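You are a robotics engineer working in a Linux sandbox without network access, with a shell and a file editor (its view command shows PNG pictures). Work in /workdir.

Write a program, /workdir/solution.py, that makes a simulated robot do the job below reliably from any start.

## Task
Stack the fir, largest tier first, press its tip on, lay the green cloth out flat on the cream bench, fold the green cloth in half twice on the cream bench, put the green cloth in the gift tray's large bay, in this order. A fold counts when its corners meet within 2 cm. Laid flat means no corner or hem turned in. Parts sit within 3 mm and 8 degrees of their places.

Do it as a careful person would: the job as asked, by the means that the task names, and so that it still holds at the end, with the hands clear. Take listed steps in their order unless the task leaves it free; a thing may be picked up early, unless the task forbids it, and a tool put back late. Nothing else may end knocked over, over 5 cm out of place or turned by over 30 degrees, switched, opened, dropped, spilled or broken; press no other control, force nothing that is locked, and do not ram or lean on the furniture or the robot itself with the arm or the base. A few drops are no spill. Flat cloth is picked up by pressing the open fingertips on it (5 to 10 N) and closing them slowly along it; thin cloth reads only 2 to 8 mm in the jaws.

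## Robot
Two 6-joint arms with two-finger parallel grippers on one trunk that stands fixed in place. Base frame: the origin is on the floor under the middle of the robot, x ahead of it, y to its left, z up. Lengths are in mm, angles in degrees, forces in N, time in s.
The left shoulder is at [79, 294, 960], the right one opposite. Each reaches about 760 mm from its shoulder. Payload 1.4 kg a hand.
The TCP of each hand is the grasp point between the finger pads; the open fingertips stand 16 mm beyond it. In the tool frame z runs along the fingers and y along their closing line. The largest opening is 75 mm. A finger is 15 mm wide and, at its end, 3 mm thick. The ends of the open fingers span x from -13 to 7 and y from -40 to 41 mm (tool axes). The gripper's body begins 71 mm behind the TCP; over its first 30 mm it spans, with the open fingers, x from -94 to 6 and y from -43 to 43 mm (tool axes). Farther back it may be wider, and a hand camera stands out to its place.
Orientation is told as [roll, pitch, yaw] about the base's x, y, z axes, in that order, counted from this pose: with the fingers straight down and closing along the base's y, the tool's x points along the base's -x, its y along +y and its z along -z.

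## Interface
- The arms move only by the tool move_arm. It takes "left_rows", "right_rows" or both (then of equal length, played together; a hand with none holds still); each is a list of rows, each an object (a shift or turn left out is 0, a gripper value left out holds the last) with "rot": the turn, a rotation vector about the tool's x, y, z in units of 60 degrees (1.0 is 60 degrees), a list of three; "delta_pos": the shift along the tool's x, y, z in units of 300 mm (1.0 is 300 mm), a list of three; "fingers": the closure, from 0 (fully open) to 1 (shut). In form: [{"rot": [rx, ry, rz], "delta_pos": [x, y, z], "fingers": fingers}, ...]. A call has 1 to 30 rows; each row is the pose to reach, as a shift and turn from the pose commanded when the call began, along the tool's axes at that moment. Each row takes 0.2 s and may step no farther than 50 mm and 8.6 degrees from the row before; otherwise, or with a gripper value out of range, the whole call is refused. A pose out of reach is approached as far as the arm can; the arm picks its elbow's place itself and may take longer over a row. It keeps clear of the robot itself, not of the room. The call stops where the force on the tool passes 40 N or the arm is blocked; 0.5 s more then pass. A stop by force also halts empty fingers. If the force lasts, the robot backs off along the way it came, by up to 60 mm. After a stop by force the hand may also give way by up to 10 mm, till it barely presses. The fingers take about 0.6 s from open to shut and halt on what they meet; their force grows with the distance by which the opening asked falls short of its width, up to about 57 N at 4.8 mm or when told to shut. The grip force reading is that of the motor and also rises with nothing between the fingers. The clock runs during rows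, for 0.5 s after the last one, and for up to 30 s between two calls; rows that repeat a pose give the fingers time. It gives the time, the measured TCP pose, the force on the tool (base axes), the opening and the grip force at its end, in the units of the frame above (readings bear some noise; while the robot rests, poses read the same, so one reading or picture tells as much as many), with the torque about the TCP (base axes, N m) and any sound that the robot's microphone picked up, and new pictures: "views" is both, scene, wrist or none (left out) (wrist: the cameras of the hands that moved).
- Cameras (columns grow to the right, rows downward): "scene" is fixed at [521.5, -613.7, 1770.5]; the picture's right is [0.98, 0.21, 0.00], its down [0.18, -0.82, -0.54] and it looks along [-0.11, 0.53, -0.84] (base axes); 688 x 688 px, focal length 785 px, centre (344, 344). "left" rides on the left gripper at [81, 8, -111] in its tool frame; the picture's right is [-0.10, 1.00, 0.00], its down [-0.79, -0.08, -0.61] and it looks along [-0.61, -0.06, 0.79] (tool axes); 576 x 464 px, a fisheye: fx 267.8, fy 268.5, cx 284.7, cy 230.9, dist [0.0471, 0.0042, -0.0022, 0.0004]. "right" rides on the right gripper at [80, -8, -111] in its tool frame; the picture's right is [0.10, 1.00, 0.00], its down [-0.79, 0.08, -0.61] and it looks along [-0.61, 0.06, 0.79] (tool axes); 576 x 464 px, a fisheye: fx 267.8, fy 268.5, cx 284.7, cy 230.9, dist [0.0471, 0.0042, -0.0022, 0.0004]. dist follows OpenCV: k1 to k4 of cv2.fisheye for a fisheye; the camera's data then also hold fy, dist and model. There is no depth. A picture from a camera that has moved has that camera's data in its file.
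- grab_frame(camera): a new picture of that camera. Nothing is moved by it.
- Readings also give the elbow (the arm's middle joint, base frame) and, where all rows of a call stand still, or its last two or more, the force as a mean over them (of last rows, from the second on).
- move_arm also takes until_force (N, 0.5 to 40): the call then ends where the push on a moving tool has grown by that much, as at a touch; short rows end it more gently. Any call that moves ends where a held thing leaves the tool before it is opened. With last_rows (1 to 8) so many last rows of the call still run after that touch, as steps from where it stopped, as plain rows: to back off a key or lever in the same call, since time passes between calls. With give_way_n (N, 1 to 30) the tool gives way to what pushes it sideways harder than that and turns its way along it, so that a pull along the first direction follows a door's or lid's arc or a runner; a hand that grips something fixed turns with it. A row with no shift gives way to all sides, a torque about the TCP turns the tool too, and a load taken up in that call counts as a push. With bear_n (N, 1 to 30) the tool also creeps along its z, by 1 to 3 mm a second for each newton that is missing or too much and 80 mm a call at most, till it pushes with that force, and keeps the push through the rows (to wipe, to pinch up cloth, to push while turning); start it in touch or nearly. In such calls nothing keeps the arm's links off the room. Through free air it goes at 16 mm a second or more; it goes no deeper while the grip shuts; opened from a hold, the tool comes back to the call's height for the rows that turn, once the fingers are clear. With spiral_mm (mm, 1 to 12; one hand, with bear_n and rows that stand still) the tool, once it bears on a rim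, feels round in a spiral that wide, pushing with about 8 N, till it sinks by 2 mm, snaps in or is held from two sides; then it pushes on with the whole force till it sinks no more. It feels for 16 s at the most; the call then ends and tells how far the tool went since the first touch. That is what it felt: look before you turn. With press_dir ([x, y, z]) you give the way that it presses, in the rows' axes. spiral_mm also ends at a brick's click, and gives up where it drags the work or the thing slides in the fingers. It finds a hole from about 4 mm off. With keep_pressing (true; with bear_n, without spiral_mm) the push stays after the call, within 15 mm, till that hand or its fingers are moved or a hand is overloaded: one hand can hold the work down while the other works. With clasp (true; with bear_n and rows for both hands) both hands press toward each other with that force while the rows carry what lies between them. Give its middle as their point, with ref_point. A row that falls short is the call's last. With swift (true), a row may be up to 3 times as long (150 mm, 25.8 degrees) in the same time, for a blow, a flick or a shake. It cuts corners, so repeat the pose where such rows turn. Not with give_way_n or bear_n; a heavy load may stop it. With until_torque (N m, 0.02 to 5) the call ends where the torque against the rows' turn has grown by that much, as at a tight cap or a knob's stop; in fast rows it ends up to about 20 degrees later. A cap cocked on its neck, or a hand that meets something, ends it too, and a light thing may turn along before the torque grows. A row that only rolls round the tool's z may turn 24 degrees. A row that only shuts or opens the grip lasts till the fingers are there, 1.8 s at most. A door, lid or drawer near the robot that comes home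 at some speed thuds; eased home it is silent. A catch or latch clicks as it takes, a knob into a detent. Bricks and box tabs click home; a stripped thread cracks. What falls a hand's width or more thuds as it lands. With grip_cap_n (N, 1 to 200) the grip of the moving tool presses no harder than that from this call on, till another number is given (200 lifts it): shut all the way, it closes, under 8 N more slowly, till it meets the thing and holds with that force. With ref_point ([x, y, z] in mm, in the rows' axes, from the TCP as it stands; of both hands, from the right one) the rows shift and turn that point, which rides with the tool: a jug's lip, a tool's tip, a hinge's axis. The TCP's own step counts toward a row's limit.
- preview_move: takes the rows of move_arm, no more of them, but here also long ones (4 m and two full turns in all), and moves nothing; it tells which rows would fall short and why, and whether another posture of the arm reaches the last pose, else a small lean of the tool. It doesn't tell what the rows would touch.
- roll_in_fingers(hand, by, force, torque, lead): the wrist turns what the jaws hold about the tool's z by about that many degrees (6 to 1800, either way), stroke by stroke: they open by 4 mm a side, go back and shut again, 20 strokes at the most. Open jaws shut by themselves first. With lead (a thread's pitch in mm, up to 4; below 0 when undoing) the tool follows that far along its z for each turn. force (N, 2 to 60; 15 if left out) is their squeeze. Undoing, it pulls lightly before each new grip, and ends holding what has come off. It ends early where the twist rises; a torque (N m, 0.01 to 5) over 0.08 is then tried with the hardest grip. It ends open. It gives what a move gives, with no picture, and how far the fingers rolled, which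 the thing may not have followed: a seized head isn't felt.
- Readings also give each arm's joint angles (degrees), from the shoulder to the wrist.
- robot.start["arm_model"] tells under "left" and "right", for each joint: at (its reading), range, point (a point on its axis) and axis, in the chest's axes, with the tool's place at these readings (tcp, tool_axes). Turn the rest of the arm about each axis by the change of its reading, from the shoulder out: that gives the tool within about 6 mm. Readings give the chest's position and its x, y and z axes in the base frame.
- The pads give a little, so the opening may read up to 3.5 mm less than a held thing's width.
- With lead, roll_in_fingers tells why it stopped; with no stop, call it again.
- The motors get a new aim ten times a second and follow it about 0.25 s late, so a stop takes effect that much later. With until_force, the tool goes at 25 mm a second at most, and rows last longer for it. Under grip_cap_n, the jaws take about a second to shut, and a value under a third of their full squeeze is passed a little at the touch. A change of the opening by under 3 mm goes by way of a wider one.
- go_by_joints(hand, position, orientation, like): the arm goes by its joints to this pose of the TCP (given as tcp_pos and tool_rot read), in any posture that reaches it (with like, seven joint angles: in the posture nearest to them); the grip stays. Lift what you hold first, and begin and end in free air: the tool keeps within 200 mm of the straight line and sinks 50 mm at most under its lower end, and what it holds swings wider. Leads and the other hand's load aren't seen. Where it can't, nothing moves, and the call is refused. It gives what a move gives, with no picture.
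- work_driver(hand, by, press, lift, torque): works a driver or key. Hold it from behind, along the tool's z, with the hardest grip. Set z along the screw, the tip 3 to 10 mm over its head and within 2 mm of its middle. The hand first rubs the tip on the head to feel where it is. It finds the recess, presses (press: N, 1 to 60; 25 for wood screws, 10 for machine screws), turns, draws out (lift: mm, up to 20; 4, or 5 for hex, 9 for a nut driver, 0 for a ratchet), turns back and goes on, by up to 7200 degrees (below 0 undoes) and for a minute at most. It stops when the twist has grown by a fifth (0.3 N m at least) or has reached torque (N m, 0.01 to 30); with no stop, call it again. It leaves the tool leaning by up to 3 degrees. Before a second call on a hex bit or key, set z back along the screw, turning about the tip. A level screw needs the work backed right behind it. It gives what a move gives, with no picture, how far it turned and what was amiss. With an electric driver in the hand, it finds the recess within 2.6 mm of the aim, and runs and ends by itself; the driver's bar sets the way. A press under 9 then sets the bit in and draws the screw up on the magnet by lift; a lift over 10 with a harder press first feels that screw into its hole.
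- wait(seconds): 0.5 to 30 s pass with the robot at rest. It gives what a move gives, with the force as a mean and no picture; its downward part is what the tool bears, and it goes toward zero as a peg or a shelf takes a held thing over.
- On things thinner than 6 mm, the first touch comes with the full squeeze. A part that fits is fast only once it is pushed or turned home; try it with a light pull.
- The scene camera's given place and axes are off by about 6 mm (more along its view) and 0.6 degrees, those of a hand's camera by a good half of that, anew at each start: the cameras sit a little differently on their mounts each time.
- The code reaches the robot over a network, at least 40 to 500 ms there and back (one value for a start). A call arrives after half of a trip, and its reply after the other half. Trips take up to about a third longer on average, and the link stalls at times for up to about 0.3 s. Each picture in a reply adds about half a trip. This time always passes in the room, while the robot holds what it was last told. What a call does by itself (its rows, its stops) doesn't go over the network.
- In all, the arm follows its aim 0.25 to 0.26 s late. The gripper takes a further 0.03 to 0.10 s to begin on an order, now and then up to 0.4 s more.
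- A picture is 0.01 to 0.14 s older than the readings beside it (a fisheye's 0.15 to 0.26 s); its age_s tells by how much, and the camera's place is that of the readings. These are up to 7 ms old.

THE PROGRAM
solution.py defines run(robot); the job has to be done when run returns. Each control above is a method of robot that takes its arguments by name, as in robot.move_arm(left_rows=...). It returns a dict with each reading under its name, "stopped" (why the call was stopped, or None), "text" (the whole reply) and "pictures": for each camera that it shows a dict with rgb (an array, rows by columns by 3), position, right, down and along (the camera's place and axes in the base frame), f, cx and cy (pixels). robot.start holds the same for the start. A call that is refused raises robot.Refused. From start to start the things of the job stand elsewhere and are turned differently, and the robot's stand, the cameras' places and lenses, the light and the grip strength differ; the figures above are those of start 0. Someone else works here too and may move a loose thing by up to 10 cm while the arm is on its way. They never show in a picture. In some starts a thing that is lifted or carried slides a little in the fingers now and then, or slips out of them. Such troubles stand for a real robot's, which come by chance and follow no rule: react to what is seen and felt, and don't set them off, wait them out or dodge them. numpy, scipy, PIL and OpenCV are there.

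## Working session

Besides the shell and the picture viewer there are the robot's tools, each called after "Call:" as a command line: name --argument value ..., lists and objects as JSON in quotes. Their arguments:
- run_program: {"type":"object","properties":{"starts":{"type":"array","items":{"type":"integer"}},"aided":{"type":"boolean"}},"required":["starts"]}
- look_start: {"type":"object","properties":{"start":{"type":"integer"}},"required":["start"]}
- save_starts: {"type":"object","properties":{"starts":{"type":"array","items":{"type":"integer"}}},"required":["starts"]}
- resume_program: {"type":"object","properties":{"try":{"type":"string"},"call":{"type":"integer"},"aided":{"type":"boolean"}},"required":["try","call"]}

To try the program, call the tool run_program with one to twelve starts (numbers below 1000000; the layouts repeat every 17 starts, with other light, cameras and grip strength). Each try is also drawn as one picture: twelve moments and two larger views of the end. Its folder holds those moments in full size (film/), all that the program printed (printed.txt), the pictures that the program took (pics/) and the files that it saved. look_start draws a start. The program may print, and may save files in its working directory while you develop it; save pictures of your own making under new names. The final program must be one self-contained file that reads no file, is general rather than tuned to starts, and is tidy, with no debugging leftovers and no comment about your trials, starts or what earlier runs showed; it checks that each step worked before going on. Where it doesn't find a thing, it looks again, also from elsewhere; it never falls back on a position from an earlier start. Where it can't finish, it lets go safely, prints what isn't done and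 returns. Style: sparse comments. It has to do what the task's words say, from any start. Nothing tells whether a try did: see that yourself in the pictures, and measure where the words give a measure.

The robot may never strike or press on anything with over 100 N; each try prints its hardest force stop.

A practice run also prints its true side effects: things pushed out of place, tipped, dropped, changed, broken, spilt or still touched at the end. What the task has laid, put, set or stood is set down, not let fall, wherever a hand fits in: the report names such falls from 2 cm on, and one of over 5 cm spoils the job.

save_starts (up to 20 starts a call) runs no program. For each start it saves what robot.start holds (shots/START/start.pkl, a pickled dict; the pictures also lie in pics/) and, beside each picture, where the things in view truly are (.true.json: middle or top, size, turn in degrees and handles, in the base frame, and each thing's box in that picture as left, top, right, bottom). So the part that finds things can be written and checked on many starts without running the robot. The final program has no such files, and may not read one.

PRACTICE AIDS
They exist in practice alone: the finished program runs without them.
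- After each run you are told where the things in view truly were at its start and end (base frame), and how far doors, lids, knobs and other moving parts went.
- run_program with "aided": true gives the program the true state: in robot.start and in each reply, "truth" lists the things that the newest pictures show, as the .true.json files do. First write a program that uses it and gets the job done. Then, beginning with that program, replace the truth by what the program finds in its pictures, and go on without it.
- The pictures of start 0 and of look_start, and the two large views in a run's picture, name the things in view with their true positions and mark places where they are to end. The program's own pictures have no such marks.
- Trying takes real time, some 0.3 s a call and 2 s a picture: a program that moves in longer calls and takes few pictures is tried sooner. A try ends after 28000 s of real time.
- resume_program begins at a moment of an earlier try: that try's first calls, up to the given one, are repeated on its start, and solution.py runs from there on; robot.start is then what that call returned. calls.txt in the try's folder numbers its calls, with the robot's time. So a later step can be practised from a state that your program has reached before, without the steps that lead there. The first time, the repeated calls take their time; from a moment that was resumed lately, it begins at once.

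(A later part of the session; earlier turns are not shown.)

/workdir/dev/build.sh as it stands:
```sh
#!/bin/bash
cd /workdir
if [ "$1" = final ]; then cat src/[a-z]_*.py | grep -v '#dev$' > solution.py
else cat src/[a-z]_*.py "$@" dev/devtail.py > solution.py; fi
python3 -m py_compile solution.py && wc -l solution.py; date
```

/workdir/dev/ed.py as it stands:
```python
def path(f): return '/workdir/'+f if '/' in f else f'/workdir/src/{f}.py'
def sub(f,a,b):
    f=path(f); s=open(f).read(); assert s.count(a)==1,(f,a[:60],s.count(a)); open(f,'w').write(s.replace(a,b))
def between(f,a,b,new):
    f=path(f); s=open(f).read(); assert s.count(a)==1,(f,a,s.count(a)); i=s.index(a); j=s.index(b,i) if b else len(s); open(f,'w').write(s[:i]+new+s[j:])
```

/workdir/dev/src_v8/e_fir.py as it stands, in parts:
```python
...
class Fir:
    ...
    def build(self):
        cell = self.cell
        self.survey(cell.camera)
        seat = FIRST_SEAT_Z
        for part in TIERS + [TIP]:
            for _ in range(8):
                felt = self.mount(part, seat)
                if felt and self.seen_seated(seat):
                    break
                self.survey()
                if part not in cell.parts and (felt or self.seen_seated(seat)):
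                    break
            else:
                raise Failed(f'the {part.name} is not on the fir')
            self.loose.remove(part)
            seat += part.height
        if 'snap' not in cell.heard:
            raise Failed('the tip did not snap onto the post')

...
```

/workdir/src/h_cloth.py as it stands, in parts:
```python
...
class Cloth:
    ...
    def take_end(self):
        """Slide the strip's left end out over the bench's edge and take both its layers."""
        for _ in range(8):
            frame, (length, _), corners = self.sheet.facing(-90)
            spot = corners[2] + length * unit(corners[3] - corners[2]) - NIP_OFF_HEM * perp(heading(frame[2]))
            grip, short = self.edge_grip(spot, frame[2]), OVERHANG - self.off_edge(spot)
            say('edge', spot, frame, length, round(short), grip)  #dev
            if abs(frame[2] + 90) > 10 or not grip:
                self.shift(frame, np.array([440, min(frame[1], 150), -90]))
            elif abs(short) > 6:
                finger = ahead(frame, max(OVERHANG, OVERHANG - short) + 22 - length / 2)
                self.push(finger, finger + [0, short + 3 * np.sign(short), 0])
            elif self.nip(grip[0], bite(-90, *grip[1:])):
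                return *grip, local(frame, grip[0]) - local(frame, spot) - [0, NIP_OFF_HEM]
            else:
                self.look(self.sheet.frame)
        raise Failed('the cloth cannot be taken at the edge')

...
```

```bash
cd /workdir/dev; cat > e.py <<'E'
from ed import *
sub('h_cloth',"elif abs(short) > 6:","elif abs(short) > 3 + attempt / 3:")
sub('h_cloth',"""        for _ in range(8):
            frame, (length, _), corners""","""        for attempt in range(10):
            frame, (length, _), corners""")
sub('h_cloth',"short + 3 * np.sign(short), 0])","1.035 * short + np.sign(short), 0])")
E
python3 e.py; sleep 240; cat o1.txt; cat ../src/e_fir.py | head -330
```

```text
# ----------------------------------------------------------------- the fir

class Part:
    """A turned piece, as rings of (radius, height)."""

    def __init__(self, name, *rings):
        self.name, self.radius, self.height = name, rings[0][0], rings[-1][1]
        circle = heading(np.arange(0, 360, 5))
        self.points = np.vstack([at(radius * circle, z) for radius, z in rings])

    def outline(self, view, base, R=np.eye(3), swell=0.0):
        scale = 1 + swell / self.radius
        pixels = view.project(base + (self.points * [scale, scale, 1]) @ R.T)
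        normals = heading(np.arange(0, 360, 10))
        return pixels[(pixels @ normals.T).argmax(0)], normals


TIERS = [Part(name + ' tier', (radius, 0.0), (radius, 6.7), (radius - 9, 17.0)) for name, radius in
         (('largest', 29.0), ('large', 25.7), ('middle', 22.5), ('small', 19.2), ('smallest', 16.0))]
TIP = Part('tip', (13.0, 0.0), (13.0, 10.0), (1.0, 31.0))
FOOT = Part('foot', (42.0, 0.0), (42.0, 14.0))
POST_RADIUS = 4.0
POST_TOP_Z = TRAY_FLOOR_Z + 128
FIRST_SEAT_Z = TRAY_FLOOR_Z + 35
FIR_ENVELOPE = ((30, FIRST_SEAT_Z + 30), (23, FIRST_SEAT_Z + 62), (16, FIRST_SEAT_Z + 118))


def fit_part(view, part, centre, spread=3.0):
    """Where a part stands on the bench, how much wider it looks than it is, and how well it fits."""
    def draw(x):
        return part.outline(view, at(centre + x[:2], BENCH_Z), swell=x[2])

    x, _, matched = fit_edges(view.red, view.blind, draw, np.diag([spread ** 2, spread ** 2, 4.0]), 12, noise=0.5)
    return centre + x[:2], x[2], matched.mean()


def green_spots(view):
    """Middle and radius of each small round green thing, taken to stand on the bench."""
    spots, green = [], cv2.GaussianBlur(view.green, (0, 0), 1.0)
    # The higher levels part neighbours that touch in the picture; the cloth's squares are too pale for them.
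    for level, core in ((0.06, 0.17), (0.14, 0.35), (0.3, 0.37)):
        for contour in cv2.findContours(np.uint8(green > level), cv2.RETR_EXTERNAL, cv2.CHAIN_APPROX_NONE)[0]:
            if len(contour) < 16 or cv2.contourArea(contour) < 30:
                continue
            points = view.cast(contour[:, 0], BENCH_Z + 4)
            away = unit(points.mean(0) - view.t[:2])
            depth, across = points @ away, points @ perp(away)
            radius = np.ptp(across) / 2
            centre = (depth.min() + radius) * away + (across.min() + radius) * perp(away)
            if not 9 < radius < 38 or np.ptp(depth) > 130 or any(norm(centre - spot) < 15 for spot, _ in spots):
                continue
            fits = [(part, *fit_part(view, part, centre)) for part in TIERS + [TIP] if -9.1 < part.radius - radius < 5]
            part, centre, swell, quality = max(fits, key=lambda fit: fit[3] - 0.1 * abs(fit[2]))
            inside = cv2.fillPoly(np.zeros(green.shape, np.uint8), [contour], 1) > 0
            if quality > 0.6 and np.percentile(green[inside], 85) > core and view.blind[inside].mean() < 0.3:
                spots.append((centre, part.radius + swell + 0.4))
    return spots


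def find_foot(view, tray):
    """The middle of the dark red disc in the tray, or None."""
    cells = place(tray, grid(-TRAY_SIZE / 2, TRAY_SIZE / 2, 2.0))
    redness = np.float32(view.sample(view.green, at(cells, TRAY_FLOOR_Z + FOOT.height)))
    redness = np.float32(redness < np.median(redness) - 0.07)
    disc = np.float32(cv2.getStructuringElement(cv2.MORPH_ELLIPSE, (41, 41)))
    cover = cv2.filter2D(redness, -1, disc / disc.sum(), borderType=cv2.BORDER_CONSTANT)
    if cover.max() < 0.3:
        return None
    centre = cells[np.unravel_index(cover.argmax(), cover.shape)]
    x = fit_edges(view.grey, view.blind, lambda x: FOOT.outline(view, at(centre + x, TRAY_FLOOR_Z)), 9 * np.eye(2), 20)[0]
    return centre + x


def find_post_top(view, guess):
    """The middle of the post's pale end in a hand's view, or None."""
    cells = guess + grid([-16, -16], [16, 16], 0.5)
    plan = np.log(np.maximum(view.sample(view.red, at(cells, POST_TOP_Z)), 0) + 30)
    circle = heading(np.arange(0, 360, 15))
    index = grid([0, 0], plan.shape, 1)[..., None, ::-1]
    drop = pick(plan, index + circle * 2 * (POST_RADIUS - 1.2)) - pick(plan, index + circle * 2 * (POST_RADIUS + 1.2))
    score = np.clip(drop, -0.3, 0.3).mean(-1)
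    centre = cells[np.unravel_index(score.argmax(), score.shape)]

    def draw(x):
        rim = at(centre + x[:2] + (POST_RADIUS + x[2]) * circle, POST_TOP_Z)
        return view.project(rim), view.normals(rim, -circle)

    x, _, matched = fit_edges(view.red, view.blind, draw, np.diag([0.5, 0.5, 0.04]), 15, noise=0.5)
    say('   post top', centre + x[:2], 'from', guess, round(score.max(), 2), matched.mean(), round(x[2], 2))  #dev
    return centre + x[:2] if score.max() > 0.15 and matched.mean() > 0.7 else None


def stray_blobs(view, known):
    """Small green patches beside some known (part, base): their rough place, and their outline's pixels with a mark where it is cut."""
    covered = np.zeros(view.blind.shape, np.uint8)
    for part, base in known:
        cv2.fillConvexPoly(covered, np.int32(np.rint(part.outline(view, base, swell=2.0)[0])), 1)
    covered = (cv2.dilate(covered, np.ones((5, 5))) > 0) | view.blind
    cut = cv2.dilate(np.uint8(covered), np.ones((5, 5))) > 0
    green = cv2.GaussianBlur(view.green, (0, 0), 1.0)
    peak = cv2.dilate(green, np.ones((9, 9)))
    mask = cv2.morphologyEx(np.uint8((green > np.clip(0.45 * peak, 0.07, 0.16)) & ~covered), cv2.MORPH_OPEN, np.ones((3, 3)))
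    blobs = []
    for contour in cv2.findContours(mask, cv2.RETR_EXTERNAL, cv2.CHAIN_APPROX_NONE)[0]:
        points = view.cast(contour[:, 0], BENCH_Z + 18)
        if 200 < area(points) < 6000 and pick(peak, contour[:, 0]).max() > 0.17:
            blobs.append((centroid(points), contour[:, 0], pick(cut, contour[:, 0])))
    return blobs


def fit_fallen(part, sightings):
    """Base and axis of a part that may lie any way up, from its blobs in several views."""
    normals = heading(np.arange(0, 360, 10))
    extremes = [(pixels @ normals.T).argmax(0) for _, _, pixels, _ in sightings]

    def pose(x):
        R = turn([x[3], x[4], 0])
        return x[:3] - 8 * R[:, 2], R

    def misfit(x):
        return np.concatenate([(dot(part.outline(view, *pose(x))[0] - pixels[k], normals) + x[5])[~cut[k]]
                               for (view, _, pixels, cut), k in zip(sightings, extremes)] + [2 * x[5:]])

    def cost(fit):
        """Outlines hardly tell a tier's top from its bottom; the place of the hole does."""
        base, R = pose(fit.x)
        holes = [view.sample(view.rgb[..., 1] - view.rgb[..., 0], [base + part.height * R[:, 2] * ((view.t - base) @ R[:, 2] > 0)])
                 for view, *_ in sightings]
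        return (fit.cost + 5) * (1 if part is TIP else np.mean(np.maximum(holes, 0)) + 10)

    guess = at(np.mean([spot for _, spot, _, _ in sightings], 0), BENCH_Z + 18)
    fits = [least_squares(misfit, [*guess, *tilt * heading(azimuth), 0], loss='cauchy', x_scale=[1, 1, 1, 4, 4, 1], ftol=1e-3)
            for tilt in (20, 100, 165) for azimuth in range(0, 360, 60)]
    say('   fallen', len(sightings), [(round(f.cost), round(cost(f)), round(norm(f.x[3:5]))) for f in sorted(fits, key=cost)[:16:3]])  #dev
    # Its shaded underside makes a part seem to lie higher than it does.
    return pose(min(fits, key=cost).x - [0, 0, 2, 0, 0, 0])


class Fir:
    """Stacks the tiers on the post and presses the tip on."""

    # Leaning back, the gripper's body passes beside the post and the camera looks down it.
    THREADING_LEANS = (-21, -17, -25)
    FETCHING_LEANS = (0, 15, 28, 36, 42, 46, 49)
    SIGHT_OFFSET = 1.3  # a held part lies this much nearer to the camera's side than its outline shows

    def __init__(self, cell):
        self.cell = cell
        self.loose = TIERS + [TIP]

    def build(self):
        cell = self.cell
        self.survey(cell.camera)
        seat = FIRST_SEAT_Z
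        for part in TIERS + [TIP]:
            for attempt in range(8):
                felt = self.mount(part, seat)
                if felt and self.seen_seated(seat):
                    break
                for hand in cell.hands:
                    if hand.load:
                        hand.load = 0.0
                        self.rescue(part, hand.pose[0][:2])
                self.survey()
                if attempt > 2 or part not in cell.parts:
                    self.rescue(part, cell.parts.pop(part, cell.post))
                if part not in cell.parts and (felt or self.seen_seated(seat)):
                    break
            else:
                raise Failed(f'the {part.name} is not on the fir')
            self.loose.remove(part)
            seat += part.height
        if 'snap' not in cell.heard:
            raise Failed('the tip did not snap onto the post')

    def survey(self, view=None):
        """Find the foot and the loose parts; a hand looks for what the scene camera misses."""
        cell = self.cell
        view = view or cell.overlook(cell.bench_points())
        cell.parts = {}
        cell.note_tray(view)
        self.note_foot(view)
        self.note_parts(view, self.loose)
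        cell.warm_up(cell.right)
        for hand, x, y, lean in ((cell.right, 400, -80, 22), (cell.right, 300, -200, 0), (cell.right, 420, -330, 25),
                                 (cell.left, 380, 60, 15), (cell.left, 380, 280, 15)):
            missing = [part for part in self.loose if part not in cell.parts]
            if not missing and cell.post is not None:
                break
            cell.warm_up(hand)
            cell.make_way(cell.other(hand))
            p = np.array([x, cell.bench[1] + y, 940.0])
            cell.travel(hand, p, attitude(bearing(p - SHOULDER[hand.side]), lean), 75, views='wrist')
            view = cell.glance(hand)
            self.note_foot(view)
            self.note_parts(view, missing)
        say('survey', cell.post, {p.name: c for p, c in cell.parts.items()})  #dev
        if cell.post is None:
            raise Failed("the fir's foot was not found")

    def note_foot(self, view):
        if self.cell.post is None:
            self.cell.post = find_foot(view, self.cell.tray)

    def note_parts(self, view, parts, near=None):
        """Tell some parts in a view by their size. Returns those seen."""
        cell = self.cell
        taken = [centre for part, centre in cell.parts.items() if part not in parts]
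        spots = [(centre, radius) for centre, radius in green_spots(view)
                 if cell.on_bench(centre, -10) and (near is None or norm(centre - near) < 130)
                 and all(norm(centre - other) > 25 for other in taken) and not self.behind_post(view, centre)]
        say('   spots', [(np.round(c, 1).tolist(), round(float(r), 1)) for c, r in spots])  #dev
        if not spots:
            return []
        misfit = np.array([[abs(part.radius - radius) / (3 if norm(cell.parts.get(part, 0) - centre) < 15 else 1)
                            for centre, radius in spots] for part in parts])
        seen = {parts[i]: spots[j][0] for i, j in zip(*linear_sum_assignment(np.minimum(misfit, 3) ** 2))
                if misfit[i, j] < (2.5 if near is None else 1.2)}
        cell.parts = {part: centre for part, centre in cell.parts.items()
                      if all(norm(centre - other) > 15 for other in seen.values())} | seen
        return list(seen)

    def behind_post(self, view, centre):
        if self.cell.post is None:
            return False
        stack = np.array([[*self.cell.post, FIRST_SEAT_Z + 17 * k, 8] for k in range(7 - len(self.loose))])
        return screened(view.t, at(centre, BENCH_Z + 8), stack)

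    @staticmethod
    def hold_pose(centre, z, R):
        """The pose at which the fingertips' lowest corner is level with a part's base, on its diameter."""
        return at(centre, z) - lowest_corner(R) * [0.3, 0.3, 1], R

    def best_attitude(self, hand, part, centre, leans, heights, prefer=None):
        """The merit and rotation of the roomiest way to hold a part at some heights over a place."""
        cell, best = self.cell, (-np.inf, None)
        radial = bearing(centre - SHOULDER[hand.side][:2])
        for rank, lean in enumerate(leans):
            for twist in range(-110, 111, 10):
                R = attitude(radial + twist, lean)
                poses = [self.hold_pose(centre, z, R) for z in heights]
                spare = min(slack(hand.side, *pose) for pose in poses)
                if spare < -8:
                    continue
                room = min(cell.clearance(hand, *pose, self.opening(part), centre, alone=True) for pose in poses)
                merit = min(room, 16) + 0.4 * min(spare, 12) - 1.5 * rank - 0.03 * abs(twist - (prefer or 0))
                if room > 3 and merit > best[0] and all(hand.reaches(*pose) for pose in poses):
                    best = merit, R
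        return best

    @staticmethod
    def opening(part):
        return min(75.0, 2 * part.radius + 20)

    def mount(self, part, seat):
        cell, hand = self.cell, self.cell.right
        if part not in cell.parts:
            return False
        heights = (BENCH_Z, BENCH_Z + 45, BENCH_Z + 80)
        R = self.best_attitude(hand, part, cell.parts[part], self.THREADING_LEANS, heights, 50)[1]
        if R is None:
            if not self.fetch(part):
                return False
            R = self.best_attitude(hand, part, cell.parts[part], self.THREADING_LEANS, heights, 50)[1]
        held = R is not None and self.pick_up(hand, part, R)
        return held and self.thread(hand, part, held, seat)

    def fetch(self, part):
        """Bring a part that lies awkwardly to a free place where the right hand can take it."""
        cell = self.cell
        heights = (BENCH_Z, BENCH_Z + 45)
        ways = [(*self.best_attitude(hand, part, cell.parts[part], self.FETCHING_LEANS + self.THREADING_LEANS, heights), hand)
                for hand in cell.hands]
        _, R, hand = max(ways, key=lambda way: way[0] + 3 * (way[2] is cell.right))
        if R is None:
            self.rake(part)
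            return False
        cell.warm_up(hand)
        spot, there = self.free_place(hand, part, np.degrees(np.arcsin(-R[2, 0])), cell.parts[part])
        say('fetch', part.name, hand.side, spot)  #dev
        return self.pick_up(hand, part, R) and self.put_down(hand, part, spot, there)

    def rake(self, part):
        """Draw a part that cannot be grasped where it stands a little way, under the shut fingertips."""
        cell, centre = self.cell, self.cell.parts[part]
        others = np.array([other for other in cell.parts.values() if other is not centre] + [cell.post])
        options = []
        for hand in cell.hands:
            radial = bearing(centre - SHOULDER[hand.side][:2])
            top = at(centre + 6 * heading(radial), BENCH_Z + part.height - 3 * (part is TIP))
            for lean, spin, veer in itertools.product(range(0, 71, 7), (90, -90), range(-180, 180, 20)):
                R, shift = attitude(radial, lean) @ turn([0, 0, spin]), 65 * heading(radial + veer)
                poses = [(top + at(k * shift, z), R) for k, z in ((0, 25.0), (0, 0.0), (1, 0.0), (1, 30.0))]
                if (min(slack(hand.side, *hand.roughly(*pose)) for pose in poses) > 1
                        and tray_gap(np.array([[*centre + shift, BENCH_Z, part.radius]]), cell.tray) > 10
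                        and all(cell.clearance(hand, *pose, 0, centre, alone=True) > 1 for pose in poses)):
                    room = cdist(along(centre + 0.3 * shift, centre + shift, 10), others).min()
                    effort = lean + norm(top - SHOULDER[hand.side])
                    options.append((2 * min(room, 75) - norm(centre + shift - [400, cell.bench[1] - 60]) - 0.2 * effort, hand, poses))
        if not options:
            return
        _, hand, poses = max(options, key=lambda option: option[0])
        say('rake', hand.side, poses[1][0], poses[2][0], round(angle_between(poses[0][1][:, 2], -UP)))  #dev
        cell.warm_up(hand)
        cell.make_way(cell.other(hand))
        cell.travel(hand, *poses[0], 0, views='wrist')
        cell.glance(hand)
        p, R = cell.press({hand: poses[1]}, 3)[hand]
        cell.glide(hand, *hand.pushing(p + poses[2][0] - poses[1][0], R, 3), step=8, rest=1)
        cell.glide(hand, *poses[3], step=15)

    def free_place(self, hand, part, lean, near):
        """A roomy place beside the tray, and the rotation with which the hand sets a part there."""
        cell, heights = self.cell, (BENCH_Z, BENCH_Z + 45)
        others = [centre for other, centre in cell.parts.items() if other is not part]
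        places = []
        for spot in place(cell.tray, grid([-100, TRAY_SIZE[1] / 2 + 45], [260, TRAY_SIZE[1] / 2 + 200], 20).reshape(-1, 2)):
            room = min([norm(spot - centre) for centre in others] + [110])
            if room > 66 and norm(spot - SHOULDER['right'][:2]) < 545:
                places.append((room - 0.1 * norm(spot - near), spot))
        for _, spot in sorted(places, key=lambda entry: -entry[0]):
            R = self.best_attitude(hand, part, spot, [lean], heights)[1]
            if R is not None and self.best_attitude(cell.right, part, spot, self.THREADING_LEANS[:1], heights, 50)[0] > 16:
                return spot, R
        raise Failed(f'there is no free place for the {part.name}')

    def holds(self, hand, part):
        return -5 < hand.width - 2 * part.radius < 2

    def put_down(self, hand, part, spot, R):
```

```bash
cd /workdir/dev; sed -n 330,600p ../src/e_fir.py; cat o1.txt; ps aux | grep t_room | head -3
```

```text
    def put_down(self, hand, part, spot, R):
        cell = self.cell
        cell.travel(hand, *self.hold_pose(spot, BENCH_Z + 42, R), step=30)
        kept = self.holds(hand, part)
        if kept:
            cell.press({hand: self.hold_pose(spot, BENCH_Z, R)}, 2.0)
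            cell.grip(hand, self.opening(part))
            cell.glide(hand, *self.hold_pose(spot, BENCH_Z + 45, R), step=20)
            cell.parts[part], hand.load = spot, 0.0
        return kept

    def pick_up(self, hand, part, R):
        """Take a part by its rim. Returns its base and axes in the hand's frame, or None."""
        cell = self.cell
        cell.make_way(cell.other(hand))
        planned = cell.parts[part]
        say('pick', part.name, hand.side, planned, Rotation.from_matrix(R @ DOWN).as_euler('xyz', degrees=True))  #dev
        cell.travel(hand, *self.hold_pose(planned, BENCH_Z + 45 + max(0, -70 * R[2, 0]), R), 75, views='wrist')
        if part not in self.note_parts(cell.glance(hand), self.loose, planned) or norm(cell.parts[part] - planned) > 12:
            return None
        centre = cell.parts[part]
        if cell.clearance(hand, *self.hold_pose(centre, BENCH_Z, R), self.opening(part), centre) < 0:
            return None
        del cell.parts[part]
        cell.glide(hand, *self.hold_pose(centre, BENCH_Z + 36, R), self.opening(part))
        cell.press({hand: self.hold_pose(centre, BENCH_Z, R)}, 2.0)
        cell.drive({hand: [(*hand.aim, gap) for gap in (2 * part.radius + 3, 0, 0)]})
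        p, grasp = hand.pose
        if self.holds(hand, part):
            cell.glide(hand, *self.hold_pose(centre, BENCH_Z + 45, R), step=15)
        if not self.holds(hand, part):
            cell.grip(hand, self.opening(part))
            cell.glide(hand, *self.hold_pose(centre, BENCH_Z + 45, R), step=20)
            return None
        hand.load = part.radius
        return (at(centre, BENCH_Z) - at(p, self.hold_pose(centre, BENCH_Z, R)[0][2])) @ grasp * [1, 0, 1], grasp.T

    def see_held(self, view, part, held):
        """The held part's base in the hand's frame as the hand's view shows it, or None."""
        (p, R), (base, axes) = view.hand, held

        def draw(x):
            return part.outline(view, p + R @ base + at(x, 0.0), R @ axes, x[2])

        x, _, matched = fit_edges(view.red, view.blind, draw, np.diag([6.0, 6.0, 0.3]), 12, noise=0.5)
        say('   held', base, x, round(matched.mean(), 2))  #dev
        return base + at(x[:2] + self.SIGHT_OFFSET * unit(R[:2, 0]), 0.0) @ R if matched.mean() > 0.5 else None

    def sight(self, hand, part, held, R):
        """Look at the post's end and the held part in one picture. Returns the part's base, or None."""
        cell = self.cell
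        for aside in (48, 60, 40):
            spot = cell.post - aside * unit(R[:2, 0])
            cell.travel(hand, at(spot, POST_TOP_Z + 14) - R @ held[0], R, step=30, views='wrist')
            if not self.holds(hand, part):
                return None
            view = cell.glance(hand)
            base, top = self.see_held(view, part, held), find_post_top(view, cell.post)
            stash(cell, 'sight', view, post=cell.post, top=top, held=held, base=base, part=part.name)  #dev
            if top is None:
                foot = find_foot(view, cell.tray)
                cell.post = cell.post if foot is None else foot
            else:
                cell.post = top
                if base is not None:
                    return base
        return None

    def thread(self, hand, part, held, seat):
        """Slide a held part down the post and let go of it on its seat."""
        cell = self.cell
        lean = np.degrees(np.arcsin(-held[1][0, 2]))
        R = self.best_attitude(hand, part, cell.post, [lean], (seat, POST_TOP_Z + 15), 50)[1]
        if R is None:
            raise Failed('the post is out of reach')
        R = turn(np.degrees(np.cross(R @ held[1][:, 2], UP))) @ R

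        def over(z):
            return at(cell.post, z) - R @ base, R

        def height():
            p, now = hand.pose
            return (p + now @ base)[2]

        for attempt in range(5):
            base = self.sight(hand, part, held, R)
            if base is None:
                break
            cell.follow({hand: [over(POST_TOP_Z + 12), over(POST_TOP_Z + 6)]}, step=14, rest=2, views='wrist')
            cell.glance(hand)
            nudge = 1.5 * heading(120 * attempt) * (attempt > 1)
            for _ in range(5):
                off = cell.post + nudge - (hand.pose[0] + hand.pose[1] @ base)[:2]
                say('   off', off)  #dev
                if norm(off) < 0.6:
                    break
                cell.drive({hand: [(hand.aim[0] + at(0.8 * off, 0.0), hand.aim[1], 0)]})
            drop = height() - POST_TOP_Z + 6
            cell.drive({hand: [(hand.aim[0] - k * drop * UP, hand.aim[1], 0) for k in (0.25, 0.5, 0.75, 1, 1, 1)]})
            if self.press_home(hand, over(seat), height) if part is TIP else self.slide_down(hand, part, over, height, seat):
                cell.glide(hand, *over(height()))
                cell.grip(hand, self.opening(part))
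                hand.load = 0.0
                cell.glide(hand, *over(POST_TOP_Z + 35), step=25)
                return True
            cell.glide(hand, *over(POST_TOP_Z + 14), step=10)
        if self.holds(hand, part):
            self.put_down(hand, part, *self.free_place(hand, part, lean, cell.post))
        return False

    def slide_down(self, hand, part, over, height, seat):
        for z in (POST_TOP_Z - 12, seat - 1.5, seat - 6):
            self.cell.glide(hand, *over(z), step=10, rest=2)
            if not self.holds(hand, part) or height() > POST_TOP_Z - 7:
                return False
            if height() < seat + 4:
                break
        return height() < seat + 8

    def press_home(self, hand, pose, height):
        """Push the tip down till it snaps. Once it is low on the post it is never lifted, as the fir would come along."""
        cell, (p, R) = self.cell, pose
        for force in range(5, 41, 5):
            snapped = 'snap' in cell.heard
            cell.glide(hand, *hand.pushing(p, R, force), step=3, rest=2)
            if snapped or force >= 10 and height() > POST_TOP_Z - 4.5 and 'snap' not in cell.heard:
                break
            p = p + (pose[0] - hand.pose[0]) * [0.7, 0.7, 0]
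        return 'snap' in cell.heard or height() < POST_TOP_Z - 8

    def seen_seated(self, seat):
        """Whether the scene camera sees the post covered just over a seat."""
        cell = self.cell
        across = perp(unit(cell.post - cell.camera.t[:2]))
        points = at(along(cell.post - 6 * across, cell.post + 6 * across, 1), seat + 3)
        view = cell.overlook(points)
        say('   seated', view.sample(view.green, points).min())  #dev
        return view.sample(view.green, points).min() > 0.06

    def blobs(self, view):
        """What a view shows beside the stacked parts and those known to stand on the bench."""
        cell = self.cell
        known = [(part, at(centre, BENCH_Z)) for part, centre in cell.parts.items()]
        known += [(part, at(cell.post, FIRST_SEAT_Z + 17 * k)) for k, part in enumerate(TIERS + [TIP]) if part not in self.loose[1:]]
        return [blob for blob in stray_blobs(view, known) if cell.on_bench(blob[0], -10)]

    def rescue(self, part, spot):
        """Look for a part that may have fallen near a spot, and see that it stands upright and free on the bench."""
        cell = self.cell
        say('rescue', part.name, spot)  #dev
        for _ in range(6):
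            pose = self.locate(part, spot)
            if pose is None:
                return
            spot, tilt = pose[0][:2], angle_between(pose[1][:, 2], UP)
            say('LOCATED', pose[0] + pose[1][:, 2] * part.height / 2, round(tilt), true_part(cell, part))  #dev
            if tilt < 15 and pose[0][2] < BENCH_Z + 6 and (np.abs(local(cell.tray, spot)) - TRAY_SIZE / 2).max() > part.radius + 8:
                cell.parts[part] = spot
                return
            spot = self.set_upright(part, *pose)
            cell.note_tray(cell.overlook(cell.bench_points()))

    def locate(self, part, spot):
        """Look at a part from above and from several sides. Returns its base and rotation, or None."""
        cell, sightings = self.cell, []

        def note(view, reach):
            near = [blob for blob in self.blobs(view) if norm(blob[0] - spot) < reach]
            sightings.extend((view, *blob) for blob in sorted(near, key=lambda blob: norm(blob[0] - spot))[:1])
            stash(cell, 'fallen', view, spot=spot, pixels=near and sightings[-1][2:], part=part.name, post=cell.post, parts={p.name: c for p, c in cell.parts.items()}, true=true_part(cell, part))  #dev

        note(cell.peer(spot), 250)
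        if not sightings:
            note(cell.overlook(cell.bench_points()), np.inf)
            if not sightings:
                return None
            spot = sightings.pop()[1]
            note(cell.peer(spot), 55)
        spot = sightings[0][1] if sightings else spot
        hand = cell.left if spot[1] > 120 else cell.right
        cell.make_way(cell.other(hand))
        radial = bearing(spot - SHOULDER[hand.side][:2])
        for side in (-90, -30, 30, 90):
            for yaw, (short, z) in itertools.product(radial + side + np.array([0, -20, 20]), ((115, 835), (60, 860), (150, 900))):
                p, R = at(spot - short * heading(yaw), float(z)), attitude(yaw, 8)
                if slack(hand.side, *hand.roughly(p, R)) > 4 and cell.clearance(hand, p, R, 75) > 20:
                    cell.travel(hand, p, R, 75, views='wrist')
                    note(cell.glance(hand), 55)
                    break
        return fit_fallen(part, sightings) if len(sightings) > 1 else None

    def fallen_grips(self, hand, part, base, axes):
        """Ways to take a fallen part across its rim or its faces, as (merit, hand, position, rotation, width)."""
        cell, axis = self.cell, axes[:, 2]
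        floor = TRAY_FLOOR_Z if (np.abs(local(cell.tray, base)) < TRAY_SIZE / 2).all() else BENCH_Z
        spans = [(across, base + 4 * axis, 2 * part.radius, (6, 2)) for across in at(heading(np.arange(0, 360, 15)), 0.0) @ axes.T]
        if part is not TIP:
            spans += [(across, base + part.height / 2 * axis, part.height, (3, 15 - part.radius)) for across in (axis, -axis)]
        for across, middle, width, depths in (span for span in spans if abs(span[0][2]) < 0.8):
            down = unit(across * across[2] - UP)
            for lean, depth in itertools.product(range(-32, 53, 7), depths):
                R = np.column_stack([np.cross(across, down), across, down]) @ turn([0, -lean, 0])
                p = middle + depth * R[:, 2]
                spare = slack(hand.side, *hand.roughly(p + np.outer([0, 50], UP), np.array([R, R]))).min()
                if spare < 3:
                    continue
                balls, room = hand_balls(p, R, width + 8), cell.clearance(hand, p, R, width + 8, alone=True)
                sunk = -min(lowest(balls) - floor, pillar_gap(balls, cell.post, FOOT.radius, TRAY_FLOOR_Z + FOOT.height), 0)
                askew = max(angle_between(axis, -R[:, 2]) - 32 + 10 * unit(axis @ R[:, :2])[0], 0)
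                if room > -3 and sunk < 3:
                    yield min(room, 8) - 2 * sunk + 2 * (depth == depths[0]) + 0.2 * min(spare, 15) - 0.2 * askew, hand, p, R, width

    def righting_pose(self, hand, spot, points, axis, gap):
        """The pose that sets a body on a spot with its axis as nearly up as may be; both are given in the hand's frame."""
        body = hand_balls(np.zeros(3), np.eye(3), gap)
        tips = norm(body[:, [0, 2]]) < 25
        for tilt in np.linspace(min(angle_between(axis, -UP), 65), 0, 27):
            R = DOWN @ turn(tilt * unit(np.cross(UP, axis)))
            heights, bottom = body[:, :3] @ R[2] - body[:, 3], (points @ R[2]).min()
            p = at(spot, BENCH_Z - min(bottom, heights[tips].min()))
            turns = [turn(yaw * UP) @ R for yaw in range(0, 360, 15) if heights[~tips].min() > bottom + 3]
            merits = [min(self.cell.clearance(hand, p, R, gap), *(slack(hand.side, *hand.roughly(p + z * UP, R)) for z in (0, 50)))
                      for R in turns]
            if max(merits, default=0) > 5:
                return p, turns[np.argmax(merits)]
        raise Failed('a fallen part cannot be set down')

    def set_upright(self, part, base, axes):
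        """Take a fallen part and set it down on a free place, turned toward upright. Returns where it is."""
        cell = self.cell
        grips = [grip for hand in cell.hands for grip in self.fallen_grips(hand, part, base, axes)]
        if not grips:
            raise Failed(f'the fallen {part.name} is out of reach')
        _, hand, p, R, width = max(grips, key=lambda grip: grip[0] + 2 * (grip[1] is cell.right))
        say('   grip', hand.side, round(_, 1), p, Rotation.from_matrix(R @ DOWN).as_euler('xyz', degrees=True), width)  #dev
        cell.warm_up(hand)
        cell.make_way(cell.other(hand))
        above = p + 50 * UP + 15 * at(unit(base[:2] - cell.post), 0.0), R
        cell.travel(hand, *above, width + 10, views='wrist')
        cell.glance(hand)
        cell.follow({hand: [(p - 12 * R[:, 2] + 12 * UP, R), (p, R)]}, step=8, rest=2)
        cell.glide(hand, 2 * p - hand.pose[0], R, rest=1)
        cell.drive({hand: [(*hand.aim, gap) for gap in (width, 0, 0)]})
        cell.glide(hand, *above, step=8, rest=1)
        if hand.width < 8:
            return base[:2]
        hand.load, axis, gap = part.radius, axes[:, 2] @ R, hand.width + 14
        spot = self.free_place(hand, part, 0, base[:2])[0]
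        p, R = self.righting_pose(hand, spot, (base - p + part.points @ axes.T) @ R, axis, gap)
        say('   righting', round(angle_between(R @ axis, UP)), hand.width)  #dev
        cell.travel(hand, p + 40 * UP, R, step=30)
        aim = cell.press({hand: (p, R)}, 2.0)[hand][0]
        if angle_between(R @ axis, UP) > 50:
            # Held lightly and dragged on its edge, it tips over in the fingers.
            cell.grip(hand, 0, grip_cap_n=3)
            cell.glide(hand, *hand.pushing(aim - 0.7 * part.radius * at(unit(R[:2] @ axis), 0.1), R, 3), step=3, rest=1)
        cell.grip(hand, gap, grip_cap_n=200)
        hand.load = 0.0
        cell.follow({hand: [(p - 20 * R[:, 2] + 5 * UP, R), (p + 50 * UP, R)]}, step=12)
        return spot
```

```bash
cd /workdir; while pgrep -f t_room.py >/dev/null; do sleep 5; done; cat dev/o1.txt; cp -r src dev/src_v12; dev/build.sh dev/xlib.py
```

```text
3 cloth 0.60
4 bench 1 tray 18 foot 19
8 cloth 0.60
10 bench 1 tray 10 foot 99
22 NO ROOM
73 NO ROOM
141 NO ROOM
158 NO ROOM
2011 NO ROOM
2029 bench 2 tray 10 foot 99
2033 NO ROOM
2041 miss middle tier
2044 WRONG largest tier WRONG large tier WRONG middle tier WRONG small tier WRONG smallest tier WRONG tip bench 647 tray 651 foot 99
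2047 miss middle tier
2074 NO ROOM
108 [[0.44, 8.27, 0.79, 2.09, 0.56], [2.67, 19.32, 5.28, 2.96, 0.62]]

real	7m14.390s
user	13m45.579s
sys	0m4.697s
2322 solution.py
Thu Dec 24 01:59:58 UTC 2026
```

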